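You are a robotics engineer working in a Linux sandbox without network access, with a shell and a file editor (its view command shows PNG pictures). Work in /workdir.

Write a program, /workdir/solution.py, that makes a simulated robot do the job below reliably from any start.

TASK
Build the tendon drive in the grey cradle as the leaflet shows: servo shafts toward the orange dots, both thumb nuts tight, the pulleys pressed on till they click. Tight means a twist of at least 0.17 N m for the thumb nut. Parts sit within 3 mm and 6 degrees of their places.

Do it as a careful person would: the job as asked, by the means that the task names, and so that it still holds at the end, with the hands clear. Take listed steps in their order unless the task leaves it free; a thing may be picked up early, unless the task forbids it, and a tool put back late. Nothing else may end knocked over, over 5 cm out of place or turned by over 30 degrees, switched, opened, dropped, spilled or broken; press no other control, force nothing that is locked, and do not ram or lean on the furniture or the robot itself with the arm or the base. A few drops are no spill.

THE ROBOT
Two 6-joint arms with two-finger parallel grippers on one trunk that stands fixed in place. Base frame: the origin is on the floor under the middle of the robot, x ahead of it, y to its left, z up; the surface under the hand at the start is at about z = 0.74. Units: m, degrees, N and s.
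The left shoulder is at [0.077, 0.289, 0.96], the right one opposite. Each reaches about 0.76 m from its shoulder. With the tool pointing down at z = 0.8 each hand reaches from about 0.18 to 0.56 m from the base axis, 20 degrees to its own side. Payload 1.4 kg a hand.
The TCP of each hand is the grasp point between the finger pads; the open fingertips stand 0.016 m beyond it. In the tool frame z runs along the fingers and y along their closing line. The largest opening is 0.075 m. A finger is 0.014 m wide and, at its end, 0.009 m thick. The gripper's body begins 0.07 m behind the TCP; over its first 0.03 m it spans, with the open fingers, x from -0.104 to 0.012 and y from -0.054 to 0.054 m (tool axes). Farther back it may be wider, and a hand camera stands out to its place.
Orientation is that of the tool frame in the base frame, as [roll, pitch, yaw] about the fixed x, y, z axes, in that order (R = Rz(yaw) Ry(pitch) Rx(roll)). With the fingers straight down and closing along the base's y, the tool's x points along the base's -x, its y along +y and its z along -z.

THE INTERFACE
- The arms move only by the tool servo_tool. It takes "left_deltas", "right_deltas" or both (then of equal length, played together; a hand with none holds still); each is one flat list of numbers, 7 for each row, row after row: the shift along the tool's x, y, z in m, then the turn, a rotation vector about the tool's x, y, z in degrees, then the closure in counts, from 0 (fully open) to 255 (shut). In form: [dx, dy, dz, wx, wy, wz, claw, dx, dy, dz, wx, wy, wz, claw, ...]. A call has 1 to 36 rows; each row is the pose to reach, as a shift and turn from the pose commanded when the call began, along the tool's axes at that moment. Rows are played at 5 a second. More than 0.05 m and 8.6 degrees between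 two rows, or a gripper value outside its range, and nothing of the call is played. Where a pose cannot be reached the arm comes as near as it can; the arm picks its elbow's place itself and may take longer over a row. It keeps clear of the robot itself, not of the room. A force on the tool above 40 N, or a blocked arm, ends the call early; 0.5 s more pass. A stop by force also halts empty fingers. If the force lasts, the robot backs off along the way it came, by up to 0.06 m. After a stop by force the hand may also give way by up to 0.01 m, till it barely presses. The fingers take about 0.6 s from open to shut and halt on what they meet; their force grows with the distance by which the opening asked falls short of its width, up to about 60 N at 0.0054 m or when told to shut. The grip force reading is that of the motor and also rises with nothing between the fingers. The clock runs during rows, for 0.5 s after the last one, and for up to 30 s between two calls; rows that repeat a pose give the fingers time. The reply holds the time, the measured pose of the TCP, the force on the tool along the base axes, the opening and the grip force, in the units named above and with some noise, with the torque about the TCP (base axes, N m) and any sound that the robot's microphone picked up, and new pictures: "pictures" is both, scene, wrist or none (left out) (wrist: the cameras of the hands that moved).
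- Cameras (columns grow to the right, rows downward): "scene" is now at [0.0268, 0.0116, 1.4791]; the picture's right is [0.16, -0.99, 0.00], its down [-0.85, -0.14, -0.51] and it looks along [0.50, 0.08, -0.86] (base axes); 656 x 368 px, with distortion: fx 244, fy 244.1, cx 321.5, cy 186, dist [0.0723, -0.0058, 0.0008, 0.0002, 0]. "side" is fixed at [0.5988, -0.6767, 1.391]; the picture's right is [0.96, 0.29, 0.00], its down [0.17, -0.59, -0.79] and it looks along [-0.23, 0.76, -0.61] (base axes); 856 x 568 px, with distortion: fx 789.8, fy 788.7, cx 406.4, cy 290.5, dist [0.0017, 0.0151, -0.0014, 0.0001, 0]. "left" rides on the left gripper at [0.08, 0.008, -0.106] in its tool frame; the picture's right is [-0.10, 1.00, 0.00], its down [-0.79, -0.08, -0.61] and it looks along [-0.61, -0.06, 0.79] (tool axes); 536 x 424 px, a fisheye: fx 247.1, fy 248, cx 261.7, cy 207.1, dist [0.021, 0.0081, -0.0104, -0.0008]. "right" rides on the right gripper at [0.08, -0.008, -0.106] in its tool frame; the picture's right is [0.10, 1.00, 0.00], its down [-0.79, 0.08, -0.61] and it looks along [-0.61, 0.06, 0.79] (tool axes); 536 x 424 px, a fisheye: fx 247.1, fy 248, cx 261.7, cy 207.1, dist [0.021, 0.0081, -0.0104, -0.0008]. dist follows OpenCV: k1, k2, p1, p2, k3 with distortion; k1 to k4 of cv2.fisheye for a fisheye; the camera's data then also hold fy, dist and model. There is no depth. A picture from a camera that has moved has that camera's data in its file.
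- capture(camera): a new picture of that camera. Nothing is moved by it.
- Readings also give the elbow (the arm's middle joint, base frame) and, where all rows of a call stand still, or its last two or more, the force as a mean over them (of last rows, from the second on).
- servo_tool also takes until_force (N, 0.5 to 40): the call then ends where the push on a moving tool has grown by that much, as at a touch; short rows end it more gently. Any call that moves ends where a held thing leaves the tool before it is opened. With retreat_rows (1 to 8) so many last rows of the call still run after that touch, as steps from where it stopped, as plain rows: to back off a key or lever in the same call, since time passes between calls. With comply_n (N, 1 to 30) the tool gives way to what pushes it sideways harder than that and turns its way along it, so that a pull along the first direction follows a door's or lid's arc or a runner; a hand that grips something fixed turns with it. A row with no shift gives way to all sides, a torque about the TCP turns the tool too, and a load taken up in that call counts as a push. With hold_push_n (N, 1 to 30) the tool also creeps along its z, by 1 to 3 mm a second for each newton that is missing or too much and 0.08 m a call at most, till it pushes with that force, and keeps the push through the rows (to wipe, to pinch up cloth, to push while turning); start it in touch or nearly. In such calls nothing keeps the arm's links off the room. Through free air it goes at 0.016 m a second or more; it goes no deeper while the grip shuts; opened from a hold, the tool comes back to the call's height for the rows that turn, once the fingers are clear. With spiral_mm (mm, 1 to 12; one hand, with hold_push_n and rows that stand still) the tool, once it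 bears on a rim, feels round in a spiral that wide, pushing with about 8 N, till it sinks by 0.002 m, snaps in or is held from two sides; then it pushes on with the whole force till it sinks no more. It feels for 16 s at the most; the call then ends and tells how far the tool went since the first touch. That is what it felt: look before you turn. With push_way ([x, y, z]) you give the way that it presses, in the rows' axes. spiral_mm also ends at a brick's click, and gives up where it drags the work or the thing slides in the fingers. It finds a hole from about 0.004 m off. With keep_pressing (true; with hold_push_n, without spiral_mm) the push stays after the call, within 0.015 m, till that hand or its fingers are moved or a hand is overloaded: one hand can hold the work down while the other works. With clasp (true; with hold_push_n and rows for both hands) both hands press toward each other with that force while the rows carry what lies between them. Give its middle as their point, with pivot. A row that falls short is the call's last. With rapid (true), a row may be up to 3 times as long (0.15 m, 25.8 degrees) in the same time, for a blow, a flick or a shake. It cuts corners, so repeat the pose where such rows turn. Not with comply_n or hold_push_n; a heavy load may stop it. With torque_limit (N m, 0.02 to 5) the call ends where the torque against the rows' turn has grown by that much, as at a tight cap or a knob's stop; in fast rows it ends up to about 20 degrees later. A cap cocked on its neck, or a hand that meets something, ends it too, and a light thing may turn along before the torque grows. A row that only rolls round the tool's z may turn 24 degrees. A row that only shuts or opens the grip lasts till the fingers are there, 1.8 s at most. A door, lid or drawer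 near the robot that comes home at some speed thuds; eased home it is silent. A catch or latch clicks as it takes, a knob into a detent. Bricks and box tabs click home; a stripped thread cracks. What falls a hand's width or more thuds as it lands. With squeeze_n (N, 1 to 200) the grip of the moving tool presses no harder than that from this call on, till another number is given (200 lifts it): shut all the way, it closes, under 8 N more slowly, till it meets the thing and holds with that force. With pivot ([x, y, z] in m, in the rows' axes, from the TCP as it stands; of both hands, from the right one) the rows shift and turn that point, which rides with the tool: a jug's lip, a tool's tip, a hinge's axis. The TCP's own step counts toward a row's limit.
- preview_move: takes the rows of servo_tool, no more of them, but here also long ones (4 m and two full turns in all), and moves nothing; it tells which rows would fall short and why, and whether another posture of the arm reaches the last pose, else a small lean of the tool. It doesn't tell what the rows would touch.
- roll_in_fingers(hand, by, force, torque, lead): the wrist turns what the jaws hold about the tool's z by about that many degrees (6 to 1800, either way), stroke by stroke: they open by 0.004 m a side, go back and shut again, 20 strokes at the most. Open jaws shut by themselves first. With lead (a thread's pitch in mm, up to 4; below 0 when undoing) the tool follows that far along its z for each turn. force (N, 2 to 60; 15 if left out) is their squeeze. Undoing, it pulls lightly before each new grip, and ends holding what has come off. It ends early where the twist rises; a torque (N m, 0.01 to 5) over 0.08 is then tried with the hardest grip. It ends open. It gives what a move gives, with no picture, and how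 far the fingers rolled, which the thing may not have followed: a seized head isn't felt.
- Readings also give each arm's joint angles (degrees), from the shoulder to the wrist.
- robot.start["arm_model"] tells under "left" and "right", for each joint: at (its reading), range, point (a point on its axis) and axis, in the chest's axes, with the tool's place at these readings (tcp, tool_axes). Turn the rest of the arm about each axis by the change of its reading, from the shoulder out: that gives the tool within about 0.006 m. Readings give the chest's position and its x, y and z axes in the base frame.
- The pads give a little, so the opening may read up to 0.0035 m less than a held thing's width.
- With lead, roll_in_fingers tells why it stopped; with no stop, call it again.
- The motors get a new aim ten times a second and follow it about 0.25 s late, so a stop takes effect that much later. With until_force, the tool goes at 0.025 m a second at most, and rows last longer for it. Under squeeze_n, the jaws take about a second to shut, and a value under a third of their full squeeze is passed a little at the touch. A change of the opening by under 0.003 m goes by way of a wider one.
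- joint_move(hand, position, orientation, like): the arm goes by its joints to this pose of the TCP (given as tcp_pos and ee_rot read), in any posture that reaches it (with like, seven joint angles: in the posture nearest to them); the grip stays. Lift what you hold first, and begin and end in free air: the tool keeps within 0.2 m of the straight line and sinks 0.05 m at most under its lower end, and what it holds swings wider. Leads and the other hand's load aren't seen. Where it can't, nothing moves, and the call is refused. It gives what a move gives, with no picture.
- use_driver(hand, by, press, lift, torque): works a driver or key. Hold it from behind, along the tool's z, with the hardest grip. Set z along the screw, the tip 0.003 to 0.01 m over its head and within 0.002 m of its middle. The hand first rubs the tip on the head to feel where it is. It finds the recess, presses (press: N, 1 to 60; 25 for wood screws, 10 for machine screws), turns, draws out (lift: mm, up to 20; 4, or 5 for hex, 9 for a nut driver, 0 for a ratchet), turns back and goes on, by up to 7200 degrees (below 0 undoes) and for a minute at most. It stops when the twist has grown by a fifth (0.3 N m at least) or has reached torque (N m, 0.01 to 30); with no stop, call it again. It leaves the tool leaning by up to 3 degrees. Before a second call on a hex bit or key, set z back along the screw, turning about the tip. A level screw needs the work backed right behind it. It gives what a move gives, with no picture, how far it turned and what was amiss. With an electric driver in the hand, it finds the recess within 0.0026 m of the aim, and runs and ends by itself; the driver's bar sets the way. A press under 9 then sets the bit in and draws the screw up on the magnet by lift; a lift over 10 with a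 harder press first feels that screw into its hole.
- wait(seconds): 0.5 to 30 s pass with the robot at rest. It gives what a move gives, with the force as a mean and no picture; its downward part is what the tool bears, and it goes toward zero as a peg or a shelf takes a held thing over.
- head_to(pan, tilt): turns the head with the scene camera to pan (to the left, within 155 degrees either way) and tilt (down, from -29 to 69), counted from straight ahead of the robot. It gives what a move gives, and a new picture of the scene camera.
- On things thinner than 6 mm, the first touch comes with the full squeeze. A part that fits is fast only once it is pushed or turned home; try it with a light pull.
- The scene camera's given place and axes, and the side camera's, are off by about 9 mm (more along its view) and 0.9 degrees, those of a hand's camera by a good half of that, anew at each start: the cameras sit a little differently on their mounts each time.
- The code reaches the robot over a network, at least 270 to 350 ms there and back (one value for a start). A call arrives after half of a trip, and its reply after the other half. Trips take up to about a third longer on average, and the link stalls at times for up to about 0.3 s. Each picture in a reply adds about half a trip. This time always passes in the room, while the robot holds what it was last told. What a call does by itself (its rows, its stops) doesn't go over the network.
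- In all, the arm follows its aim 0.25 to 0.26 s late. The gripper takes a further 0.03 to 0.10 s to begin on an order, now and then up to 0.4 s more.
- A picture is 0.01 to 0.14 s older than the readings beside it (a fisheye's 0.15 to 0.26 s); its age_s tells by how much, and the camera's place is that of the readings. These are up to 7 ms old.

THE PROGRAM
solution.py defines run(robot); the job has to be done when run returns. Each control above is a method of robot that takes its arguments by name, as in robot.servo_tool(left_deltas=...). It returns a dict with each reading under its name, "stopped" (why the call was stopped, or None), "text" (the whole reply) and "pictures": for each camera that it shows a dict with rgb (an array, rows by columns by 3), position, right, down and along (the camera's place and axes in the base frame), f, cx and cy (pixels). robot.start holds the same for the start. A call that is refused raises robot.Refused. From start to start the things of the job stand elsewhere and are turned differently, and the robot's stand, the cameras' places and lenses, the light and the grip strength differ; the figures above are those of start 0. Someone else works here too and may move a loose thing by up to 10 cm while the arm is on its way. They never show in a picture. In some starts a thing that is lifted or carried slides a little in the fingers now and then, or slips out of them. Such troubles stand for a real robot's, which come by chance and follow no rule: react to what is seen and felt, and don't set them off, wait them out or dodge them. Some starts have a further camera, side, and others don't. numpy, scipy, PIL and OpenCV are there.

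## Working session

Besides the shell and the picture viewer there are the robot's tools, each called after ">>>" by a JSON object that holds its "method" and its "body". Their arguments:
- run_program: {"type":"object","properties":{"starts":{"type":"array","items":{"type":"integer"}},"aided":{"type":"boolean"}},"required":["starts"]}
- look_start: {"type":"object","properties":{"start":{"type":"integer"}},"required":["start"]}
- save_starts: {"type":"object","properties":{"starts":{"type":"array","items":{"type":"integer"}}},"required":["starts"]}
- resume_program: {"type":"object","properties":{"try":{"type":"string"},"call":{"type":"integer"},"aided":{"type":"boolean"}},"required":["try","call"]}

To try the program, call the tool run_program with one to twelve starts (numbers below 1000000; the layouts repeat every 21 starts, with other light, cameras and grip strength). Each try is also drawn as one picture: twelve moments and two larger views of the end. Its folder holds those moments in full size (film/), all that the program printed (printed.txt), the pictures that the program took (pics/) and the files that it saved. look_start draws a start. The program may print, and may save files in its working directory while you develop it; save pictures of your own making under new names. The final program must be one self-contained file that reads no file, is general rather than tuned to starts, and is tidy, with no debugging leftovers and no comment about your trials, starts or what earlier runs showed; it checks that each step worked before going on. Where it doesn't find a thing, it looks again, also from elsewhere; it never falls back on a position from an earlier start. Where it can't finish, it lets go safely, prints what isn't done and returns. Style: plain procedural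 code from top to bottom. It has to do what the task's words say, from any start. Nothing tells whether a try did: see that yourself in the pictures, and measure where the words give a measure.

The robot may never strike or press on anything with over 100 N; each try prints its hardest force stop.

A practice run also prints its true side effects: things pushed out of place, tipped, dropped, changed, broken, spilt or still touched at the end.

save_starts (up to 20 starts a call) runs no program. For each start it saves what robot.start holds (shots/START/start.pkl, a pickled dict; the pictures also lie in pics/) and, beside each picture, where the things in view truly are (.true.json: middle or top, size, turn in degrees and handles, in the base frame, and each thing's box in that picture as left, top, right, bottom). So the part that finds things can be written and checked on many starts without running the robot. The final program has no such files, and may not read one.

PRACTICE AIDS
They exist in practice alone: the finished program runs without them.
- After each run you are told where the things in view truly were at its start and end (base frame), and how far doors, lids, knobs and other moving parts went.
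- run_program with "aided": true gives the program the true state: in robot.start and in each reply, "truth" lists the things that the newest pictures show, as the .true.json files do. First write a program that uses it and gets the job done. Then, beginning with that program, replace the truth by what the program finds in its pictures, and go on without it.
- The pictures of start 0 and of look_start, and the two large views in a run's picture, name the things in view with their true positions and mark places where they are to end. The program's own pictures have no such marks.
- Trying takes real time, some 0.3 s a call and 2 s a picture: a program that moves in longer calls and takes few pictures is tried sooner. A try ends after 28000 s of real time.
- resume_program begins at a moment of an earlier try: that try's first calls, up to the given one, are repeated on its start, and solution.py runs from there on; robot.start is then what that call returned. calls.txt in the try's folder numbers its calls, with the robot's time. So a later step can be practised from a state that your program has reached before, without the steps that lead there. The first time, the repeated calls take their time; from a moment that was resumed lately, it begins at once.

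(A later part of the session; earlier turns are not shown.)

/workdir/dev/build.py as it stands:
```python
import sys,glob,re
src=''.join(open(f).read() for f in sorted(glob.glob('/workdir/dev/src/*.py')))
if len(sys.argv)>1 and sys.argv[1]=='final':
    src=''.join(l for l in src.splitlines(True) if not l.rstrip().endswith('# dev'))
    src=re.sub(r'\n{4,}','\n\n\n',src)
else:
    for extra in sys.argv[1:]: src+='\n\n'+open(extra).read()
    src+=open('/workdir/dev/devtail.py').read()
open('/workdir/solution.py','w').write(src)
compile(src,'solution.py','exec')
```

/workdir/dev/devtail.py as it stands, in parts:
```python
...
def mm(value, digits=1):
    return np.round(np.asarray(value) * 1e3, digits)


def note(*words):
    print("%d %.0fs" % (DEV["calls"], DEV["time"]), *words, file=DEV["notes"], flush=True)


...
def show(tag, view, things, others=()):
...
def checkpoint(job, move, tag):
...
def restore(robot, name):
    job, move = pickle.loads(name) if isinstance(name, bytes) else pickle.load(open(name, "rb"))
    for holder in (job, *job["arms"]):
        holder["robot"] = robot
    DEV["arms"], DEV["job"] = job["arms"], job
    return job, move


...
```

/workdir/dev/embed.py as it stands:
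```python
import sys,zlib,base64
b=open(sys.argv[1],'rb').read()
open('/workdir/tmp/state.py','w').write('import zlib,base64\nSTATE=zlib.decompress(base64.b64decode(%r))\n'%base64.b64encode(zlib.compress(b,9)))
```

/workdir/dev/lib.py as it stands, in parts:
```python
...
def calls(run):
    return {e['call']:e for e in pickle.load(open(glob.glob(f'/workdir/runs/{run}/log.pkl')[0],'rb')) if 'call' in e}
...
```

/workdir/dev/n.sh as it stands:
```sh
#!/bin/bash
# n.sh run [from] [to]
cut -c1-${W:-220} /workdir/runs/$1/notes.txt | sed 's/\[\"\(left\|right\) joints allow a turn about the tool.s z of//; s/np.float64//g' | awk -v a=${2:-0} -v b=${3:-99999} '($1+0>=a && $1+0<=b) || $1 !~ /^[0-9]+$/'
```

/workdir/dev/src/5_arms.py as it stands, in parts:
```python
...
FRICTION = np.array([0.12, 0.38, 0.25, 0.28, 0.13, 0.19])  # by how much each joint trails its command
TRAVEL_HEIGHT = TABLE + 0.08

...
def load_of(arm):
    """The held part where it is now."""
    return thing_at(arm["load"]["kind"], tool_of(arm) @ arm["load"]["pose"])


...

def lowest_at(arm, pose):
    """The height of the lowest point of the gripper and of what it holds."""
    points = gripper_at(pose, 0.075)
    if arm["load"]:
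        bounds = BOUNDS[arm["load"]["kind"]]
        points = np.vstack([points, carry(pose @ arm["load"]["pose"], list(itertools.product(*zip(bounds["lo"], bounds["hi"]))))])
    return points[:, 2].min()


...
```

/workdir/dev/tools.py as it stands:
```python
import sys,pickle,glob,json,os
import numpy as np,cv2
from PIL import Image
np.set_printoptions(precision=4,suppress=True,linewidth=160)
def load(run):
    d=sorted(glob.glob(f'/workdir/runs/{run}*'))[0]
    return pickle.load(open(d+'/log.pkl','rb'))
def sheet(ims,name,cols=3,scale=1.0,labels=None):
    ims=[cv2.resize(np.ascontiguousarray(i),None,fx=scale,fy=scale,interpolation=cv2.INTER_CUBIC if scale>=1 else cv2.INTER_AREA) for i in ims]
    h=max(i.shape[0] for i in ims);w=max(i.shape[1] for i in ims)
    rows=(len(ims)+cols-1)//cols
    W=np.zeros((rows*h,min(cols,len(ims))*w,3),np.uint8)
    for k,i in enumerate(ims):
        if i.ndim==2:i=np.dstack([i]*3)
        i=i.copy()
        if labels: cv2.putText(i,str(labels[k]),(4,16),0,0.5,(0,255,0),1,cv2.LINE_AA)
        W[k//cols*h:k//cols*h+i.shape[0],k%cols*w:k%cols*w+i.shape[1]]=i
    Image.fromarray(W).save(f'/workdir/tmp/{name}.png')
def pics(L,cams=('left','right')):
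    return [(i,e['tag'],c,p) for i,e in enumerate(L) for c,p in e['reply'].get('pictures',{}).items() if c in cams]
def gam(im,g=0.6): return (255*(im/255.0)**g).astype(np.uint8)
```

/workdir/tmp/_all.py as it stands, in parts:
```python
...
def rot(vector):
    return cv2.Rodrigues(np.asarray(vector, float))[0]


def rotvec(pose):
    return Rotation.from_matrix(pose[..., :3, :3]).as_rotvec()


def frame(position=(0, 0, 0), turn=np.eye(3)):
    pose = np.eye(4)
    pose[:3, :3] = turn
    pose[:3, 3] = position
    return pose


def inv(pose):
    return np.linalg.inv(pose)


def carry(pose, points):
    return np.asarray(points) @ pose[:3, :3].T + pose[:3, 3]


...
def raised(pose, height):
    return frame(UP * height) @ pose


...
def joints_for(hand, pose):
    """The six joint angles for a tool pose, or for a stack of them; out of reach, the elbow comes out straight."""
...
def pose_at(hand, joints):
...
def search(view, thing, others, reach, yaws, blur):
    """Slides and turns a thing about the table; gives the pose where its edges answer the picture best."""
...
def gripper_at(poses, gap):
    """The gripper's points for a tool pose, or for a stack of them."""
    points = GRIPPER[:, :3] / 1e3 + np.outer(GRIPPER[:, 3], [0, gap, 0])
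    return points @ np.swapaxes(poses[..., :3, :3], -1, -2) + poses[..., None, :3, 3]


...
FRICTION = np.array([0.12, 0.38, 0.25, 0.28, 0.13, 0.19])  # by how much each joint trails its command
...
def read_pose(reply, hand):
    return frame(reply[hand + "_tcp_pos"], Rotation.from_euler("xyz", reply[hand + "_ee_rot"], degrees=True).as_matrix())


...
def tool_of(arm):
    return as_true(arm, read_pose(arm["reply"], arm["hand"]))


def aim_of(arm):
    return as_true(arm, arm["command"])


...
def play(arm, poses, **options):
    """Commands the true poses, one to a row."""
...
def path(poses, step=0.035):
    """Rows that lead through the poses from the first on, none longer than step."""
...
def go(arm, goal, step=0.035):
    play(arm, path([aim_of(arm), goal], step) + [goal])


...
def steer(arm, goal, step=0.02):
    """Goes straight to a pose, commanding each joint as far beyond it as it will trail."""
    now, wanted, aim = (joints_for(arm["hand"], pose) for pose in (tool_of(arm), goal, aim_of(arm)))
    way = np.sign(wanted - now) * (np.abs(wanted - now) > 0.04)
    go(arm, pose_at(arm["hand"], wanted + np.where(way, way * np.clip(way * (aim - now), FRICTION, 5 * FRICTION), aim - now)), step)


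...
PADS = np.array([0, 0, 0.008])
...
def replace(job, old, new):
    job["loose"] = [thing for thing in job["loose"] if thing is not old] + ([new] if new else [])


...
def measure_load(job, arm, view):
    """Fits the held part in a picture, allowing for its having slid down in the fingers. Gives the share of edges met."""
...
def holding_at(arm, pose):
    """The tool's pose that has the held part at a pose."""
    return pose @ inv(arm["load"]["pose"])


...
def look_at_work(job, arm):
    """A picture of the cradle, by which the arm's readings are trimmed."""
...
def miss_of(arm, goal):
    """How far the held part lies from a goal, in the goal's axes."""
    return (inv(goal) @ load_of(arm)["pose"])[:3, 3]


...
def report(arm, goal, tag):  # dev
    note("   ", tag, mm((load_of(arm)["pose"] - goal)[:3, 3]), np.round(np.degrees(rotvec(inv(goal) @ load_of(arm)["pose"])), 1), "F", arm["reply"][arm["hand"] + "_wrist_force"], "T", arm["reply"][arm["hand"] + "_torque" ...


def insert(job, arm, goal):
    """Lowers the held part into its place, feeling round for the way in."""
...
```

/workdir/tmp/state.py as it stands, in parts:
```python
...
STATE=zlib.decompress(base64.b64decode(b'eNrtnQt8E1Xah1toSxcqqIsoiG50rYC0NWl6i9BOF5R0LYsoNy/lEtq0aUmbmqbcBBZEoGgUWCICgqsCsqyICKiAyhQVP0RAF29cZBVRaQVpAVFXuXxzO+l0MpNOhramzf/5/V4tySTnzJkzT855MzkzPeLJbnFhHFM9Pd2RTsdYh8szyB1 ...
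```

```bash
cd /workdir && cat > tmp/u9.py <<'E'
import sys;sys.path.insert(0,'/workdir/dev')
from lib import *
def jac(hand,q):
    P=pose_at(hand,q);J=[]
    for k in range(6):
        Q=pose_at(hand,q+np.eye(6)[k]*1e-3);J.append(np.r_[Q[:3,3]-P[:3,3],rotvec(Q@inv(P))]/np.radians(1e-3))
    return np.array(J).T
C=calls('014_start10');job,move=pickle.load(open('runs/014_start10/state076.pkl','rb'));cmd=move['arm']['command']
X=[];Y=[]
for k in range(77,96):
    r=np.reshape(C[k]['words']['left_deltas'],(-1,7))[-1];cmd=cmd@frame(r[:3],rot(np.radians(r[3:6])));R=C[k]['reply']
    q=joints_for('left',read_pose(R,'left'));d=joints_for('left',cmd)-q;tau=-jac('left',q).T@np.r_[R['left_wrist_force'],R['left_torque']]
    print(k,np.round(d,2),np.round(tau,2));X.append(d);Y.append(tau)
X=np.array(X);Y=np.array(Y)
print((X*Y).sum(0)/(X*X).sum(0)*180/np.pi)
E
python3 tmp/u9.py
cat > tmp/u10.py <<'E'
import sys,re;sys.path.insert(0,'/workdir/dev')
from lib import *
for h,t,z,poses,text in pickle.load(open('/workdir/runs/014_start10/probes.pkl','rb')):
    m=re.search(r'row (\d+): the arm would meet the robot.s body; short by ([\d.]+)',text)
    if m:
        P=poses[int(m[1])-1].copy();P[0,3]+=float(m[2]);G=gripper_at(P,0.045)
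        cam=carry(P,[0.08,0,-0.106]);w=carry(P,[-0.044,0,-0.1663]);
        print(h,t,z,'x',round(P[0,3],3),'cam',np.round(cam,3),'roll motor',np.round(w,3),'minx',np.round(G[G[:,0].argmin()],3))
    elif 'every' not in text: print(h,t,z,text[:150])
    else:
        P=poses[-1];G=gripper_at(P,0.045);print('   ok',h,t,z,round(P[0,3],2),np.round(G[G[:,0].argmin()],3),np.round(carry(P,[0.08,0,-0.106]),3))
E
python3 tmp/u10.py
```

```text
77 [-0.02  0.    0.05 -0.01 -0.18 -0.12] [-0.27  0.24  0.48  0.29  0.08 -0.  ]
78 [-0.01  0.36  0.1  -0.11 -0.13 -0.1 ] [ 0.3   0.24  0.08 -0.08 -0.18 -0.01]
79 [-0.02  0.48  0.14 -0.36 -0.11 -0.12] [ 0.37  0.27  0.07 -0.1  -0.23 -0.02]
80 [ 0.01  0.79  0.32 -0.75 -0.13 -0.08] [-0.11  1.54  1.17  0.18 -0.04  0.05]
81 [-0.01  1.25  0.52 -1.31 -0.15 -0.11] [-0.26  1.67  1.2   0.11  0.05  0.03]
82 [ 0.01  1.24  0.53 -1.31 -0.15 -0.09] [-0.29  2.02  1.26 -0.05  0.01 -0.03]
83 [-0.02  1.22  0.56 -1.33 -0.15 -0.11] [-0.1   1.14  0.22 -0.49 -0.03 -0.05]
84 [ 0.07  1.91  1.14 -2.59 -0.15 -0.12] [-0.26  2.88  1.56 -0.25 -0.13 -0.01]
85 [ 0.05  2.68  1.51 -3.65 -0.27 -0.15] [-0.26  3.6   1.67 -0.55 -0.16 -0.06]
86 [-0.1   3.47  1.93 -4.72 -0.59 -0.4 ] [-0.04  4.18  1.75 -0.79 -0.32 -0.11]
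87 [-0.12  3.46  1.93 -4.63 -0.71 -0.42] [-0.44  4.29  1.72 -0.86 -0.23 -0.11]
88 [-0.21  4.27  2.1  -5.39 -1.16 -0.61] [-0.3   5.68  2.25 -1.13 -0.4  -0.16]
89 [-0.28  5.12  2.3  -6.29 -1.39 -0.58] [-0.75  6.84  3.03 -1.01 -0.38 -0.12]
90 [-0.29  6.03  2.47 -7.21 -1.63 -0.58] [-0.39  7.8   3.16 -1.47 -0.67 -0.12]
91 [-0.29  6.01  2.48 -7.12 -1.74 -0.58] [-0.91  7.54  2.97 -1.48 -0.43 -0.14]
92 [-0.56  6.7   2.88 -8.09 -2.59 -0.85] [-0.81  8.54  3.   -2.   -0.59 -0.26]
93 [-0.6   7.53  2.89 -8.79 -2.92 -0.87] [-1.4   9.71  4.05 -1.67 -0.53 -0.18]
94 [-0.68  7.7   3.14 -9.55 -3.57 -1.07] [-1.08  9.59  3.59 -1.94 -0.69 -0.21]
95 [-0.68  7.71  3.14 -9.51 -3.78 -1.07] [-0.93  9.75  3.81 -1.88 -0.79 -0.23]
[99.1124 73.2646 67.8045 11.3223 12.9156 13.0108]
-90 0 0.757 x 0.219 cam [0.219 0.08  0.863] roll motor [ 0.219 -0.044  0.923] minx [ 0.165 -0.104  0.827]
-90 0 0.8 x 0.209 cam [0.209 0.08  0.906] roll motor [ 0.209 -0.044  0.966] minx [ 0.155 -0.104  0.87 ]
   ok -90 0 0.85 0.2 [ 0.146 -0.104  0.92 ] [0.2   0.08  0.956]
-90 15 0.757 x 0.217 cam [0.217 0.105 0.839] roll motor [0.217 0.001 0.929] minx [ 0.163 -0.082  0.852]
-90 15 0.8 x 0.208 cam [0.208 0.105 0.882] roll motor [0.208 0.001 0.972] minx [ 0.154 -0.082  0.895]
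   ok -90 15 0.85 0.2 [ 0.146 -0.082  0.945] [0.2   0.105 0.932]
-90 30 0.757 x 0.217 cam [0.217 0.122 0.809] roll motor [0.217 0.045 0.923] minx [ 0.163 -0.055  0.87 ]
-90 30 0.8 x 0.208 cam [0.208 0.122 0.852] roll motor [0.208 0.045 0.966] minx [ 0.154 -0.055  0.913]
   ok -90 30 0.85 0.2 [ 0.146 -0.055  0.963] [0.2   0.122 0.902]
-90 45 0.757 x 0.218 cam [0.218 0.132 0.775] roll motor [0.218 0.086 0.906] minx [ 0.164 -0.024  0.88 ]
-90 45 0.8 x 0.215 cam [0.215 0.132 0.818] roll motor [0.215 0.086 0.949] minx [ 0.161 -0.024  0.923]
   ok -90 45 0.85 0.2 [ 0.146 -0.024  0.973] [0.2   0.132 0.868]
   ok -45 0 0.757 0.2 [0.111 0.059 0.875] [0.143 0.057 0.863]
   ok -45 0 0.8 0.2 [0.111 0.059 0.918] [0.143 0.057 0.906]
   ok -45 0 0.85 0.2 [0.111 0.059 0.968] [0.143 0.057 0.956]
-45 15 0.757 x 0.256 cam [0.182 0.074 0.839] roll motor [0.256 0.    0.929] minx [0.148 0.078 0.844]
-45 15 0.8 x 0.211 cam [0.137 0.074 0.882] roll motor [0.211 0.    0.972] minx [0.103 0.078 0.887]
   ok -45 15 0.85 0.2 [0.092 0.078 0.937] [0.126 0.074 0.932]
-45 30 0.757 x 0.27 cam [0.184 0.086 0.809] roll motor [0.238 0.032 0.923] minx [0.149 0.091 0.807]
-45 30 0.8 x 0.27 cam [0.184 0.086 0.852] roll motor [0.238 0.032 0.966] minx [0.149 0.091 0.85 ]
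   ok -45 30 0.85 0.2 [0.079 0.091 0.9  ] [0.114 0.086 0.902]
-45 45 0.757 x 0.276 cam [0.183 0.093 0.775] roll motor [0.215 0.061 0.906] minx [0.15  0.097 0.766]
-45 45 0.8 x 0.278 cam [0.185 0.093 0.818] roll motor [0.217 0.061 0.949] minx [0.152 0.097 0.809]
   ok -45 45 0.85 0.2 [0.074 0.097 0.859] [0.107 0.093 0.868]
   ok 0 0 0.757 0.2 [ 0.095 -0.021  0.875] [0.12  0.    0.863]
   ok 0 0 0.8 0.2 [ 0.095 -0.021  0.918] [0.12  0.    0.906]
   ok 0 0 0.85 0.2 [ 0.095 -0.021  0.968] [0.12  0.    0.956]
0 15 0.757 x 0.295 cam [0.19  0.    0.839] roll motor [0.294 0.    0.929] minx [ 0.163 -0.021  0.844]
   ok 0 15 0.8 0.2 [ 0.068 -0.021  0.887] [0.095 0.    0.882]
   ok 0 15 0.85 0.2 [ 0.068 -0.021  0.937] [0.095 0.    0.932]
0 30 0.757 x 0.315 cam [0.193 0.    0.809] roll motor [0.27  0.    0.923] minx [ 0.165 -0.021  0.807]
0 30 0.8 x 0.315 cam [0.193 0.    0.852] roll motor [0.27  0.    0.966] minx [ 0.165 -0.021  0.85 ]
   ok 0 30 0.85 0.2 [ 0.05  -0.021  0.9  ] [0.078 0.    0.902]
0 45 0.757 x 0.32 cam [0.188 0.    0.775] roll motor [0.234 0.    0.906] minx [ 0.162 -0.021  0.766]
0 45 0.8 x 0.324 cam [0.192 0.    0.818] roll motor [0.238 0.    0.949] minx [ 0.166 -0.021  0.809]
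   ok 0 45 0.85 0.2 [ 0.042 -0.021  0.859] [0.068 0.    0.868]
   ok 30 0 0.757 0.2 [ 0.099 -0.034  0.875] [ 0.131 -0.04   0.863]
   ok 30 0 0.8 0.2 [ 0.099 -0.034  0.918] [ 0.131 -0.04   0.906]
   ok 30 0 0.85 0.2 [ 0.099 -0.034  0.968] [ 0.131 -0.04   0.956]
30 15 0.757 x 0.285 cam [ 0.194 -0.052  0.839] roll motor [ 0.285 -0.     0.929] minx [ 0.16  -0.048  0.844]
30 15 0.8 x 0.205 cam [ 0.114 -0.052  0.882] roll motor [ 0.205 -0.     0.972] minx [ 0.08  -0.048  0.887]
   ok 30 15 0.85 0.2 [ 0.075 -0.048  0.937] [ 0.109 -0.052  0.932]
30 30 0.757 x 0.303 cam [ 0.197 -0.061  0.809] roll motor [ 0.264 -0.023  0.923] minx [ 0.163 -0.057  0.807]
30 30 0.8 x 0.302 cam [ 0.196 -0.061  0.852] roll motor [ 0.263 -0.023  0.966] minx [ 0.162 -0.057  0.85 ]
   ok 30 30 0.85 0.2 [ 0.06  -0.057  0.9  ] [ 0.094 -0.061  0.902]
30 45 0.757 x 0.307 cam [ 0.193 -0.066  0.775] roll motor [ 0.232 -0.043  0.906] minx [ 0.16  -0.061  0.766]
30 45 0.8 x 0.311 cam [ 0.197 -0.066  0.818] roll motor [ 0.236 -0.043  0.949] minx [ 0.164 -0.061  0.809]
   ok 30 45 0.85 0.22 [ 0.073 -0.061  0.859] [ 0.106 -0.066  0.868]
```

```bash
cd /workdir && tail -1 runs/014_start10/calls.txt; grep -c . runs/014_start10/calls.txt; sed -n '296,312p' runs/014_start10/calls.txt | tr '\n' ';'; tail -22 runs/014_start10/calls.txt | tr '\n' ';'; python3 dev/embed.py runs/014_start10/state082.pkl; cat > dev/x4.py <<'E'
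def run(robot):
    job, move = restore(robot, STATE)
    arm, goal = move["arm"], move["goal"]
    play(arm, [aim_of(arm)] * 4, squeeze_n=200)
    play(arm, [aim_of(arm)] * 4, hold_push_n=12, spiral_mm=5)
    report(arm, goal, "spiral")
    note(arm["reply"]["text"].split("head pan")[1])
    arm["command"] = read_pose(arm["reply"], "left")
    arm["reply"] = robot.capture(camera="left")
    note([t for t in arm["reply"]["truth"] if "pulley" in t["name"]])
E
python3 dev/build.py tmp/state.py dev/x4.py
```

```text
392 678.2 s servo_tool
392
296 574.8 s servo_tool;297 576.2 s servo_tool;298 577.5 s servo_tool;299 578.9 s servo_tool;300 580.7 s servo_tool;301 585.6 s servo_tool;302 586.8 s servo_tool;303 587.9 s joint_move;304 589.2 s head_to;305 591.8 s preview_move;306 592.2 s preview_move;307 592.5 s preview_move;308 592.8 s preview_move;309 593.2 s preview_move;310 593.5 s preview_move;311 593.9 s preview_move;312 594.2 s preview_move;371 645.0 s servo_tool;372 646.2 s servo_tool;373 647.2 s servo_tool;374 649.9 s servo_tool;375 651.3 s servo_tool;376 652.8 s servo_tool;377 654.2 s servo_tool;378 655.7 s servo_tool;379 656.7 s servo_tool;380 659.8 s servo_tool;381 661.2 s servo_tool;382 662.7 s servo_tool;383 664.1 s servo_tool;384 665.2 s servo_tool;385 667.9 s servo_tool;386 669.3 s servo_tool;387 670.8 s servo_tool;388 671.8 s servo_tool;389 674.3 s servo_tool;390 675.7 s servo_tool;391 677.1 s servo_tool;392 678.2 s servo_tool;
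```

>>> {"method": "resume_program", "body": {"try": "014_start10", "call": 379, "aided": true}}

```text
start 10: the program ran to its end; ended at 676 s after 3 calls; force stops 0; side effects: wh pulley2 is still touched; picture: runs/015_start10/film.png
truly, at the start (base frame, m): servo middle [0.46, 0.329, 0.765], turned -139.0 degrees; servo middle [0.357, 0.152, 0.765], turned -27.0 degrees; servo middle [0.309, 0.193, 0.765], turned 177.0 degrees; clamp plate middle [0.548, 0.145, 0.756], turned -105.0 degrees; thumb nut middle [0.502, -0.007, 0.746], turned 112.0 degrees; thumb nut middle [0.385, -0.078, 0.746], turned -138.0 degrees; tendon pulley middle [0.406, -0.135, 0.747], turned 80.0 degrees; tendon pulley middle [0.374, 0.245, 0.747], turned -167.0 degrees; tendon pulley middle [0.342, 0.032, 0.747], turned 4.0 degrees; plate rest middle [0.548, 0.145, 0.747], turned -105.0 degrees; folded orange t-shirt middle [0.466, -0.387, 0.792], turned -90.0 degrees; folded orange t-shirt middle [0.466, -0.392, 0.771], turned -89.0 degrees
truly, at the end (base frame, m): servo middle [0.436, 0.112, 0.771], turned -90.0 degrees; servo middle [0.436, 0.188, 0.771], turned -90.0 degrees; servo middle [0.436, 0.15, 0.771], turned 90.0 degrees; clamp plate middle [0.436, 0.151, 0.786], turned -90.0 degrees; thumb nut middle [0.502, -0.007, 0.746], turned 112.0 degrees; thumb nut middle [0.436, 0.065, 0.794], turned 122.0 degrees; tendon pulley middle [0.406, -0.135, 0.747], turned 80.0 degrees; tendon pulley middle [0.374, 0.245, 0.747], turned -167.0 degrees; tendon pulley middle [0.429, 0.15, 0.803], turned 22.0 degrees; plate rest middle [0.548, 0.145, 0.747], turned -105.0 degrees; leaflet middle [0.78, 0.243, 0.873], turned -80.0 degrees; folded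 orange t-shirt middle [0.466, -0.387, 0.792], turned -90.0 degrees; folded orange t-shirt middle [0.466, -0.392, 0.771], turned -89.0 degrees; folded orange t-shirt middle [0.466, -0.387, 0.75], turned -91.0 degrees
calls 3 sim 675.8 real 26 cpu 1
```

```bash
cd /workdir && W=700 dev/n.sh 015_start10
```

```text
2 676s     spiral [ 2.7 -0.1  5. ] [ 6.5  2.6 -0.8] F [-0.9, -2.6, 13.4] T [0.02, -0.17, 0.03] : [30.0, -200.0]", 'the left tool went since the first touch: [-0.0012, -0.0001, 0.0002]']
2 676s , tilt: [-0.1, 56.0]
3 676s [{'name': 'tendon pulley', 'centre': [0.406, -0.135, 0.747], 'size': [0.028, 0.028, 0.014], 'yaw': 80.0, 'tilt': 0, 'foot_top_z': [0.74, 0.754]}, {'name': 'tendon pulley', 'centre': [0.374, 0.245, 0.747], 'size': [0.028, 0.028, 0.014], 'yaw': -167.0, 'tilt': 0, 'foot_top_z': [0.74, 0.754]}, {'name': 'tendon pulley', 'centre': [0.429, 0.15, 0.803], 'size': [0.028, 0.028, 0.014], 'yaw': 22.0, 'tilt': 7, 'foot_top_z': [0.794, 0.812]}]
```

```bash
cd /workdir && cat > tmp/u11.py <<'E'
import sys;sys.path.insert(0,'/workdir/dev')
from lib import *
import matplotlib
E
cat > tmp/u11.py <<'E'
import sys;sys.path.insert(0,'/workdir/dev')
from lib import *
D=[]
for run in ('007_start10','007_start0','007_start13'):
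    C=calls(run);cmd={};last={};lastc={}
    for k in sorted(C):
        c=C[k];R=c['reply']
        if c['name']=='joint_move':
            h=c['words']['hand'];cmd[h]=frame(c['words']['position'],Rotation.from_euler('xyz',c['words']['orientation'],degrees=True).as_matrix());last[h]=joints_for(h,read_pose(R,h))
        if c['name']=='servo_tool':
            h='left' if 'left_deltas' in c['words'] else 'right'
            if h in cmd:
                r=np.reshape(c['words'][h+'_deltas'],(-1,7))[-1];c0=joints_for(h,cmd[h]);cmd[h]=cmd[h]@frame(r[:3],rot(np.radians(r[3:6])))
                q=joints_for(h,read_pose(R,h));c1=joints_for(h,cmd[h])
                if abs(R[h+'_wrist_force'][2])<2.5: D.append((run[9:]+h[0],k,q-last[h],c1-q,c1-c0))
                last[h]=q
pickle.dump(D,open('tmp/fr.pkl','wb'))
for key in sorted(set(d[0] for d in D)):
  S=[d for d in D if d[0]==key]
  if len(S)<30: continue
  print(key,len(S))
  M=np.array([d[2] for d in S]);O=np.array([d[3] for d in S]);
  for j in range(6):
    out=[]
    for lo,hi in ((-99,-3),(-3,-.5),(-.5,-.08),(.08,.5),(.5,3),(3,99)):
        m=(M[:,j]>lo)&(M[:,j]<=hi);out.append('%5.2f±%.2f(%2d)'%(np.median(O[m,j]),O[m,j].std(),m.sum()) if m.sum() else ' '*14)
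    print('  j',j+1,*out)
E
python3 tmp/u11.py
```

```text
0l 106
  j 1 -0.13±0.17( 6) -0.22±0.03( 2) -0.05±0.07(13)  0.09±0.06(25)  0.12±0.07( 5)  0.12±0.05( 7)
  j 2 -0.01±0.24( 7) -0.31±0.36( 7) -0.49±0.37(19)  0.15±0.22(10)  0.33±0.25(13)  0.27±0.22(11)
  j 3 -0.35±0.48(13)  0.08±0.48( 9) -0.26±0.27(15) -0.14±0.79( 9) -0.12±0.48(19) -0.01±0.27(14)
  j 4 -0.22±0.36(22)  0.04±0.32(10)  0.07±0.43(10)  0.09±0.27(22)  0.07±0.17( 6)  0.39±0.29(12)
  j 5 -0.24±0.08( 7) -0.10±0.15( 4) -0.08±0.15(14)  0.16±0.19(19)  0.29±0.20( 6)  0.25±0.08( 3)
  j 6 -0.27±0.15(11) -0.04±0.14( 3)  0.01±0.13(16)  0.12±0.15(18)  0.10±0.05( 5)  0.16±0.08( 7)
10l 116
  j 1 -0.16±0.20(11)                -0.06±0.09(19)  0.04±0.11(24)  0.10±0.01( 2)  0.10±0.09( 8)
  j 2 -0.33±0.25(11) -0.48±0.30( 6) -0.41±0.48(22)  0.23±0.34(10)  0.27±0.25(15)  0.23±0.21(14)
  j 3 -0.15±0.35(11) -0.32±0.38( 5) -0.22±0.17(12)  0.07±0.53(14)  0.01±0.54(21)  0.17±0.13(11)
  j 4 -0.24±0.46(19) -0.07±0.30(12) -0.13±0.35(16)  0.22±0.23(17)  0.03±0.17( 6)  0.36±0.23(16)
  j 5 -0.27±0.13( 5) -0.17±0.03( 2) -0.07±0.10(15)  0.21±0.12(13)  0.20±0.17(12)  0.26±0.15( 2)
  j 6 -0.33±0.23(11) -0.24±0.05( 2) -0.13±0.18(20)  0.08±0.12(22)  0.07±0.19( 2)  0.22±0.22( 9)
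13l 36
  j 1 -0.38±0.30( 3) -0.20±0.00( 1) -0.08±0.07( 6)  0.14±0.02( 4)                 0.10±0.15( 6)
  j 2 -0.08±0.37( 6) -0.30±0.27( 2) -0.29±0.24( 4)  0.67±0.00( 1)  0.44±0.47( 6)  0.01±0.10( 3)
  j 3 -0.04±0.21( 4)  0.14±0.00( 1) -0.25±0.49( 2) -0.05±0.16( 3)  0.17±0.28( 7)  0.08±0.35( 7)
  j 4 -0.34±0.35( 9) -0.09±0.14( 5)  0.05±0.20( 2) -0.06±0.21( 6) -0.12±0.00( 1)  0.42±0.22( 4)
  j 5 -0.17±0.05( 2) -0.14±0.13( 2) -0.07±0.17( 6) -0.10±0.00( 1) -0.34±0.38( 2)  0.17±0.14( 4)
  j 6 -0.39±0.23( 5)                -0.15±0.13( 4)  0.22±0.18( 6)                 0.09±0.14( 5)
```

```bash
cd /workdir && python3 dev/embed.py runs/014_start10/state076.pkl; cat > dev/x5.py <<'E'
def q_of(arm, pose):
    return joints_for(arm["hand"], pose)


def log(arm, tag, goal, before):
    now = q_of(arm, tool_of(arm))
    note(tag, "err", mm((tool_of(arm) - goal)[:3, 3]), "moved", np.round(now - before, 2), "off", np.round(q_of(arm, aim_of(arm)) - now, 2))


def run(robot):
    job, move = restore(robot, STATE)
    arm, goal = move["arm"], move["goal"]
    base = holding_at(arm, goal)
    for tag, step, shift in (("slow", 0.0006, [0, 0, 0]), ("slow", 0.0006, [0.06, 0.05, 0]), ("dither", 0, [0, 0, 0]), ("dither", 0, [0.06, 0.05, 0])):
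        top = frame(shift) @ raised(base, 0.05)
        go(arm, top)
        for k in range(7):
            target = raised(top, -0.004 * (k + 1))
            if k == 4:
                top = frame([0.0015, -0.001, 0]) @ top
                target = raised(top, -0.004 * (k + 1))
            before = q_of(arm, tool_of(arm))
            if tag == "slow":
                steer(arm, target, step)
            else:
                q = q_of(arm, target)
                play(arm, [pose_at(arm["hand"], q + a * FRICTION) for a in (2.4, 2.4, -2, -2, 1.6, 1.6, -1.3, -1.3, 1, 1, 0, 0)])
            log(arm, tag, target, before)
E
python3 dev/build.py tmp/state.py dev/x5.py
```

```text
(no output)
```

>>> {"method": "resume_program", "body": {"try": "014_start10", "call": 373}}

```text
start 10: the program ran to its end; ended at 741 s after 33 calls; force stops 0; side effects: wh pulley2 is still touched; picture: runs/016_start10/film.png
truly, at the start (base frame, m): servo middle [0.46, 0.329, 0.765], turned -139.0 degrees; servo middle [0.357, 0.152, 0.765], turned -27.0 degrees; servo middle [0.309, 0.193, 0.765], turned 177.0 degrees; clamp plate middle [0.548, 0.145, 0.756], turned -105.0 degrees; thumb nut middle [0.502, -0.007, 0.746], turned 112.0 degrees; thumb nut middle [0.385, -0.078, 0.746], turned -138.0 degrees; tendon pulley middle [0.406, -0.135, 0.747], turned 80.0 degrees; tendon pulley middle [0.374, 0.245, 0.747], turned -167.0 degrees; tendon pulley middle [0.342, 0.032, 0.747], turned 4.0 degrees; plate rest middle [0.548, 0.145, 0.747], turned -105.0 degrees; folded orange t-shirt middle [0.466, -0.387, 0.792], turned -90.0 degrees; folded orange t-shirt middle [0.466, -0.392, 0.771], turned -89.0 degrees
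truly, at the end (base frame, m): servo middle [0.436, 0.112, 0.771], turned -90.0 degrees; servo middle [0.436, 0.188, 0.771], turned -90.0 degrees; servo middle [0.436, 0.15, 0.771], turned 90.0 degrees; clamp plate middle [0.436, 0.151, 0.786], turned -90.0 degrees; thumb nut middle [0.502, -0.007, 0.746], turned 112.0 degrees; thumb nut middle [0.436, 0.065, 0.794], turned 122.0 degrees; tendon pulley middle [0.406, -0.135, 0.747], turned 80.0 degrees; tendon pulley middle [0.374, 0.245, 0.747], turned -167.0 degrees; tendon pulley middle [0.487, 0.202, 0.816], turned 23.0 degrees; plate rest middle [0.548, 0.145, 0.747], turned -105.0 degrees; leaflet middle [0.78, 0.243, 0.873], turned -80.0 degrees; folded orange t-shirt middle [0.466, -0.387, 0.792], turned -90.0 degrees; folded orange t-shirt middle [0.466, -0.392, 0.771], turned -89.0 degrees; folded orange t-shirt middle [0.466, -0.387, 0.75], turned -91.0 degrees
calls 33 sim 741.0 real 57 cpu 2
```

```bash
cd /workdir && dev/n.sh 016_start10
```

```text
2 650s slow err [ 0.8 -0.4  2.2] moved [ 0.08 -0.8   0.73 -0.76 -0.05 -0.03] off [ 0.12 -0.44  0.27 -0.25 -0.13  0.31]
4 656s slow err [-1.5  0.3 -0.9] moved [ 0.07  0.55  0.83 -0.87 -0.    0.28] off [ 0.06  0.47 -0.09 -0.15 -0.12  0.15]
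5 659s slow err [-0.9  1.3 -2.2] moved [-0.17  0.55  0.39 -0.75 -0.02 -0.46] off [-0.02  0.33 -0.05 -0.17 -0.09  0.12]
6 662s slow err [-0.6 -0.1 -0.2] moved [ 0.14  0.32 -0.02 -0.4   0.01  0.33] off [ 0.08  0.25  0.4  -0.54 -0.07  0.16]
7 664s slow err [-2.1  0.8 -2. ] moved [ 0.04  0.86  0.01 -0.45  0.02  0.04] off [ 0.02  0.1   0.35 -0.86 -0.07  0.11]
8 667s slow err [ 0.5  0.3 -1.7] moved [-0.12  0.33  0.37 -1.31  0.02 -0.03] off [-0.06  0.12  0.35 -0.64 -0.09 -0.21]
9 670s slow err [-0.4 -0.6 -1.5] moved [ 0.18  0.11  0.76 -1.06  0.04  0.08] off [ 0.    0.38 -0.03 -0.1  -0.14 -0.32]
11 675s slow err [ 0.4  0.1 -0.6] moved [-0.16  0.48  0.83 -1.11 -0.09 -0.56] off [-0.14  0.37  0.11 -0.06 -0.18 -0.11]
12 678s slow err [-0.6  0.5 -0.6] moved [-0.02  0.43  0.18 -0.22 -0.01  0.19] off [-0.12  0.19  0.43 -0.6  -0.21  0.23]
13 680s slow err [-1.1  0.3 -2.6] moved [ 0.04  0.51  0.54 -0.85 -0.01  0.04] off [-0.13 -0.05  0.55 -0.82 -0.24  0.23]
14 682s slow err [ 0.   0.  -1.2] moved [-0.05 -0.1   0.78 -1.28 -0.09  0.15] off [-0.11 -0.43  0.36 -0.5  -0.17  0.08]
15 686s slow err [ 1.8 -0.7  0.3] moved [ 0.1   0.59 -0.4  -0.58  0.11 -0.19] off [ 0.1   0.43 -0.28 -0.05  0.08 -0.09]
16 689s slow err [ 0.  -0.5 -0.6] moved [ 0.06  0.46  0.35 -0.31 -0.02  0.16] off [ 0.02  0.31  0.31 -0.25 -0.16  0.13]
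17 692s slow err [-1.7  1.8 -1.8] moved [-0.2   0.17  0.96 -0.83 -0.   -0.1 ] off [ 0.01  0.4  -0.18 -0.14 -0.19 -0.15]
19 697s dither err [-0.9  0.3 -0.6] moved [-0.    0.13  0.87 -0.27  0.06  0.21] off [-0.03 -0.27  0.27 -0.45 -0.04 -0.13]
20 700s dither err [0.1 0.2 0.3] moved [-0.04  0.32  0.23 -0.64  0.03 -0.24] off [ 0.01 -0.28  0.51 -0.58 -0.06  0.11]
21 704s dither err [-0.2  0.2 -0.4] moved [-0.01  0.15  0.9  -1.26 -0.06  0.09] off [ 0.02 -0.1   0.06 -0.09  0.    0.03]
22 707s dither err [-1.5  0.8 -1.7] moved [ 0.02  0.23  0.93 -1.06 -0.02  0.02] off [-0.    0.   -0.44  0.2   0.02  0.01]
23 710s dither err [-1.3  1.1 -0.6] moved [-0.    0.64 -0.33 -0.29  0.1   0.  ] off [ 0.01  0.07 -0.3  -0.03 -0.08  0.02]
24 713s dither err [-0.8  0.8  0. ] moved [-0.04  0.41  0.13 -0.56 -0.1   0.06] off [ 0.05  0.01 -0.02 -0.23  0.02 -0.03]
25 717s dither err [-2.4  1.  -0.2] moved [ 0.04  0.17  0.73 -0.83 -0.13  0.23] off [ 0.02  0.2  -0.37 -0.15  0.15 -0.27]
27 722s dither err [-0.  -0.  -1.3] moved [ 0.05  0.75  0.28 -0.53 -0.1  -0.26] off [ 0.02 -0.3   0.22 -0.15  0.07  0.04]
28 725s dither err [-0.4  0.3  1. ] moved [-0.02 -0.08  0.54 -0.56 -0.    0.08] off [ 0.05  0.04  0.18 -0.35  0.07 -0.03]
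29 728s dither err [-0.4  0.7 -0.3] moved [-0.01  0.21  0.93 -1.24  0.11 -0.21] off [ 0.06  0.1  -0.27  0.14 -0.04  0.17]
30 731s dither err [ 0.6  1.1 -0.7] moved [-0.13  0.79 -0.36 -0.13 -0.11  0.07] off [ 0.19 -0.41  0.56 -0.48  0.07  0.11]
31 734s dither err [-1.   0.3 -2.7] moved [ 0.26  0.67  0.27 -0.84  0.09  0.26] off [-0.02 -0.39  0.05 -0.08 -0.02 -0.1 ]
32 738s dither err [ 0.4  0.9 -0.3] moved [-0.16  0.15  0.12 -0.47 -0.09 -0.27] off [ 0.15 -0.24  0.36 -0.35  0.06  0.17]
33 741s dither err [ 0.2  0.3 -2.8] moved [ 0.08  0.54  0.6  -1.14 -0.01  0.28] off [ 0.07 -0.48  0.18  0.07  0.07 -0.11]
```

```bash
cd /workdir && cat > tmp/u12.py <<'E'
import sys;sys.path.insert(0,'/workdir/dev')
from lib import *
C=calls('016_start10')
R=[c['reply'] for c in C.values()]
P=np.array([read_pose(r,'right') for r in R])
print('rot noise',np.degrees(rotvec(inv(P[0])@P)).std(0),'pos',P[:,:3,3].std(0)*1e3)
print('joint noise',np.std([r['right_joint angles'] for r in R],0),R[0]['right_joint angles'],R[0]['right_ee_rot'])
d=np.array([joints_for('left',read_pose(r,'left'))-np.delete(r['left_joint angles'],2) for r in R]);print(d.mean(0),d.std(0))
e=np.array([(pose_at('left',np.delete(r['left_joint angles'],2))-read_pose(r,'left'))[:3,3] for r in R]);print(e.mean(0)*1e3,e.std(0)*1e3)
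job,move=pickle.load(open('runs/014_start10/state076.pkl','rb'));cmd=move['arm']['command'];last=0
for k in sorted(C):
    r=np.reshape(C[k]['words']['left_deltas'],(-1,7))[-1];cmd=cmd@frame(r[:3],rot(np.radians(r[3:6])));q=np.delete(C[k]['reply']['left_joint angles'],2)
    print(k,np.round(q-last,1),np.round(joints_for('left',cmd)-q,2),mm((cmd-read_pose(C[k]['reply'],'left'))[:3,3]));last=q
E
python3 tmp/u12.py
```

```text
rot noise [0. 0. 0.] pos [0.    0.054 0.   ]
joint noise [0.0171 0.     0.     0.     0.     0.0287 0.    ] [3.5, -20.9, 0.0, 88.2, 87.8, 91.4, 3.4] [179.9, 25.0, 179.7]
[-0.007   0.0002 -0.0092  0.0101 -0.0033 -0.0082] [0.0368 0.0378 0.0673 0.0641 0.0384 0.0407]
[-0.0266 -0.0309 -0.0305] [0.2635 0.2717 0.2198]
1 [ 27.9  34.9  88.6  58.7  90.1 -79.5] [ 0.06 -0.79  0.24  0.15 -0.06  0.08] [-0.6, -0.5, 4.0]
2 [ 0.1 -0.8  0.6 -0.6 -0.1  0. ] [ 0.07 -0.46  0.38 -0.31 -0.09  0.27] [-0.4, -1.2, 1.7]
3 [ 0.   0.6  0.9 -0.9  0.   0.3] [ 0.08  0.4  -0.05 -0.18 -0.08  0.09] [-0.2, -0.7, -2.8]
4 [0. 0. 0. 0. 0. 0.] [ 0.08  0.4  -0.05 -0.18 -0.08  0.09] [-0.2, -0.7, -2.8]
5 [-0.1  0.5  0.4 -0.7  0.  -0.5] [-0.06  0.32 -0.02 -0.25 -0.07  0.09] [0.1, -0.2, -2.0]
6 [ 0.1  0.3  0.1 -0.5  0.1  0.3] [ 0.08  0.26  0.32 -0.52 -0.15  0.17] [-1.0, -0.4, -3.3]
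7 [ 0.1  0.9  0.  -0.5  0.   0.1] [-0.03  0.07  0.28 -0.8  -0.13  0.07] [0.9, -0.9, -2.3]
8 [-0.2  0.3  0.3 -1.2 -0.1 -0.1] [-0.04  0.12  0.34 -0.68 -0.03 -0.19] [0.5, -0.1, -2.3]
9 [ 0.2  0.1  0.7 -1.1  0.1  0.1] [ 0.01  0.38  0.02 -0.11 -0.14 -0.31] [-0.2, -0.3, -2.5]
10 [ -9.6   4.5 -15.1  10.6   0.   -9.4] [-0.19  0.25  0.05 -0.13 -0.07 -0.37] [-0.4, 0.9, -2.4]
11 [-0.2  0.5  0.7 -1.1  0.  -0.6] [-0.13  0.37  0.12 -0.07 -0.2  -0.1 ] [-0.9, 0.9, -3.2]
12 [ 0.   0.5  0.1 -0.2  0.   0.2] [-0.12  0.13  0.52 -0.63 -0.25  0.23] [-0.4, 0.4, -3.4]
13 [ 0.   0.4  0.7 -1.   0.   0.1] [-0.1   0.    0.48 -0.7  -0.28  0.17] [0.3, 0.2, -2.2]
14 [ 0.   0.   0.7 -1.1 -0.1  0.1] [-0.11 -0.48  0.37 -0.56 -0.21  0.07] [0.9, -0.0, 1.4]
15 [ 0.1  0.5 -0.4 -0.7  0.1 -0.2] [ 0.1   0.46 -0.27  0.    0.06 -0.09] [0.7, -0.8, -1.9]
16 [ 0.   0.5  0.4 -0.3 -0.1  0.1] [ 0.08  0.31  0.27 -0.21 -0.09  0.19] [-1.6, -0.1, -3.6]
17 [-0.1  0.2  0.9 -0.8  0.   0. ] [-0.04  0.37 -0.16 -0.13 -0.13 -0.19] [0.6, -0.8, -2.4]
18 [ 9.7 -9.4  8.7  0.1  0.   9.5] [-0.04 -0.39  0.54  0.15  0.04  0.08] [-2.7, 1.8, 0.4]
19 [ 0.   0.2  0.8 -0.3  0.1  0.2] [-0.04 -0.29  0.22 -0.33 -0.06 -0.12] [0.9, -0.3, 0.6]
20 [ 0.   0.3  0.2 -0.5  0.  -0.3] [-0.04 -0.28  0.48 -0.6  -0.06  0.18] [-0.1, -0.2, -0.4]
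21 [ 0.   0.2  0.8 -1.2  0.   0.1] [-0.04 -0.15  0.13 -0.18 -0.06  0.08] [0.2, -0.2, 0.4]
22 [-0.1  0.2  1.  -1.1 -0.1  0. ] [ 0.06 -0.02 -0.43  0.16  0.04  0.08] [1.6, -0.7, 1.7]
23 [ 0.   0.6 -0.4 -0.3  0.1  0.1] [ 0.08  0.09 -0.22 -0.06 -0.06  0.  ] [1.4, -1.1, 0.6]
24 [ 0.1  0.4  0.2 -0.6 -0.1  0. ] [-0.02  0.04 -0.02 -0.22  0.04  0.  ] [0.9, -0.8, -0.0]
25 [ 0.   0.2  0.8 -0.9 -0.1  0.3] [-0.02  0.2  -0.43 -0.07  0.14 -0.3 ] [2.4, -0.9, 0.1]
26 [ -9.7   4.7 -15.1   9.7   0.2  -9.7] [ 0.01  0.25 -0.05  0.17 -0.07 -0.27] [-0.6, -0.5, -1.4]
27 [ 0.   0.7  0.4 -0.6 -0.1 -0.3] [ 0.02 -0.21  0.07  0.01  0.03  0.04] [0.0, 0.0, 1.3]
28 [ 0.   0.   0.4 -0.4  0.   0.1] [ 0.02  0.05  0.17 -0.35  0.03 -0.06] [0.4, -0.3, -1.0]
29 [ 0.   0.2  0.9 -1.2  0.1 -0.3] [ 0.02  0.12 -0.24  0.1  -0.07  0.24] [0.4, -0.7, 0.3]
30 [-0.2  0.8 -0.4 -0.2 -0.1  0.2] [ 0.22 -0.4   0.62 -0.45  0.03  0.04] [-0.5, -1.1, 0.6]
31 [ 0.3  0.6  0.5 -0.9  0.1  0.2] [-0.02 -0.31 -0.12  0.01 -0.07 -0.1 ] [1.0, -0.3, 2.6]
32 [-0.2  0.2  0.  -0.3 -0.1 -0.2] [ 0.18 -0.22  0.32 -0.43  0.03  0.1 ] [-0.3, -0.9, 0.3]
33 [ 0.1  0.6  0.5 -1.2  0.   0.2] [ 0.08 -0.51  0.24  0.04  0.03 -0.1 ] [-0.1, -0.3, 2.8]
```

```bash
cd /workdir && cat > tmp/u13.py <<'E'
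import sys;sys.path.insert(0,'/workdir/dev')
from lib import *
for runs,h in ((['007_start10','008_start10','009_start10','010_start10','011_start10','014_start10','016_start10'],'left'),(['007_start0'],'left')):
  Q=[]
  for run in runs:
    for c in calls(run).values():
        if c['name']=='servo_tool' and h+'_deltas' in c['words']:
            q=(joints_for(h,read_pose(c['reply'],h))+np.delete(c['reply'][h+'_joint angles'],2))/2
            Q.append(q)
  Q=np.array(Q)
  for j in range(6):
    x=Q[:,j];x=x[np.r_[True,np.abs(np.diff(x))>0.25]]
    per=np.linspace(0.35,12,20000);per=1/np.linspace(1/12,1/0.35,20000)
    a=np.abs(np.exp(2j*np.pi*x[:,None]/per).mean(0))
    top=np.argsort(-a)[:1];print(j+1,len(x),per[top],a[top],'noise',round(3/np.sqrt(len(x)),2))
E
python3 tmp/u13.py
```

```text
1 92 [10.9105] [0.4732] noise 0.31
2 171 [9.2101] [0.3477] noise 0.23
3 210 [6.4098] [0.2078] noise 0.21
4 216 [6.7205] [0.2155] noise 0.2
5 72 [12.] [0.5511] noise 0.35
6 136 [3.7399] [0.4207] noise 0.26
1 28 [4.0148] [0.6253] noise 0.57
2 56 [6.6893] [0.5254] noise 0.4
3 66 [10.2585] [0.3488] noise 0.37
4 65 [4.7377] [0.3614] noise 0.37
5 31 [6.2978] [0.5023] noise 0.54
6 41 [4.7596] [0.6073] noise 0.47
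```

```bash
cd /workdir && python3 - <<'E'
p='dev/src/5_arms.py';s=open(p).read()
s=s.replace('''TRAVEL_HEIGHT =''','''STIFFNESS = np.radians([75, 75, 75, 11, 11, 11])  # N m for each degree
TRAVEL_HEIGHT =''').replace('''def lowest_at(''','''def bearing(arm, pose, force):
    """The command with which the soft arm, held up at a pose, presses straight down with a force."""
    joints = joints_for(arm["hand"], pose)
    levers = np.array([(pose_at(arm["hand"], joints + step) - pose)[2] @ [*PADS, 1] for step in 0.01 * np.eye(6)]) / np.radians(0.01)
    return pose_at(arm["hand"], joints - force * levers / STIFFNESS)


def lowest_at(''')
open(p,'w').write(s)
E
python3 dev/embed.py runs/014_start10/state082.pkl; cat > dev/x4.py <<'E'
def run(robot):
    job, move = restore(robot, STATE)
    arm, goal = move["arm"], move["goal"]
    height = miss_of(arm, goal)[2]
    for radius in (0, 0.003, 0.005, 0.007, 0.009):
        middle = bearing(arm, holding_at(arm, raised(goal, height)), 4)
        for quarter in range(4 if radius else 1):
            play(arm, [frame(radius * np.array([np.cos(a), np.sin(a), 0])) @ middle for a in np.radians(90 * quarter + np.array([30, 60, 90]))])
            report(arm, goal, "circle %s %s" % (radius, 90 * quarter + 90))
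        if miss_of(arm, goal)[2] < height - 0.0015:
            break
    view = look_at_work(job, arm)
    measure_load(job, arm, view)
    checkpoint(job, move, "in")
    play(arm, [aim_of(arm)] * 4, squeeze_n=200)
    for force in (6, 10, 14, 18, 22, 26, 30, 34):
        go(arm, bearing(arm, holding_at(arm, raised(goal, miss_of(arm, goal)[2])), force), 0.003)
        report(arm, goal, "push %d" % force)
        if force in (18, 34):
            view = look_at_work(job, arm)
            measure_load(job, arm, view)
            show("pushed", view, [load_of(arm), *job["built"]], job["loose"])
    checkpoint(job, move, "pushed")
E
python3 dev/build.py tmp/state.py dev/x4.py
```

```text
(no output)
```

>>> {"method": "resume_program", "body": {"try": "014_start10", "call": 379, "aided": true}}

```text
start 10: the program ran to its end; ended at 699 s after 25 calls; force stops 0; side effects: wh pulley2 is still touched; picture: runs/017_start10/film.png
truly, at the start (base frame, m): servo middle [0.46, 0.329, 0.765], turned -139.0 degrees; servo middle [0.357, 0.152, 0.765], turned -27.0 degrees; servo middle [0.309, 0.193, 0.765], turned 177.0 degrees; clamp plate middle [0.548, 0.145, 0.756], turned -105.0 degrees; thumb nut middle [0.502, -0.007, 0.746], turned 112.0 degrees; thumb nut middle [0.385, -0.078, 0.746], turned -138.0 degrees; tendon pulley middle [0.406, -0.135, 0.747], turned 80.0 degrees; tendon pulley middle [0.374, 0.245, 0.747], turned -167.0 degrees; tendon pulley middle [0.342, 0.032, 0.747], turned 4.0 degrees; plate rest middle [0.548, 0.145, 0.747], turned -105.0 degrees; folded orange t-shirt middle [0.466, -0.387, 0.792], turned -90.0 degrees; folded orange t-shirt middle [0.466, -0.392, 0.771], turned -89.0 degrees
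truly, at the end (base frame, m): servo middle [0.436, 0.112, 0.771], turned -90.0 degrees; servo middle [0.436, 0.188, 0.771], turned -90.0 degrees; servo middle [0.436, 0.15, 0.771], turned 90.0 degrees; clamp plate middle [0.436, 0.151, 0.786], turned -90.0 degrees; thumb nut middle [0.502, -0.007, 0.746], turned 112.0 degrees; thumb nut middle [0.436, 0.065, 0.794], turned 122.0 degrees; tendon pulley middle [0.406, -0.135, 0.747], turned 80.0 degrees; tendon pulley middle [0.374, 0.245, 0.747], turned -167.0 degrees; tendon pulley middle [0.426, 0.15, 0.796], turned 22.0 degrees; plate rest middle [0.548, 0.145, 0.747], turned -105.0 degrees; leaflet middle [0.78, 0.243, 0.873], turned -80.0 degrees; folded orange t-shirt middle [0.466, -0.387, 0.792], turned -90.0 degrees; folded orange t-shirt middle [0.466, -0.392, 0.771], turned -89.0 degrees; folded orange t-shirt middle [0.466, -0.387, 0.75], turned -91.0 degrees
calls 25 sim 698.9 real 44 cpu 4
```

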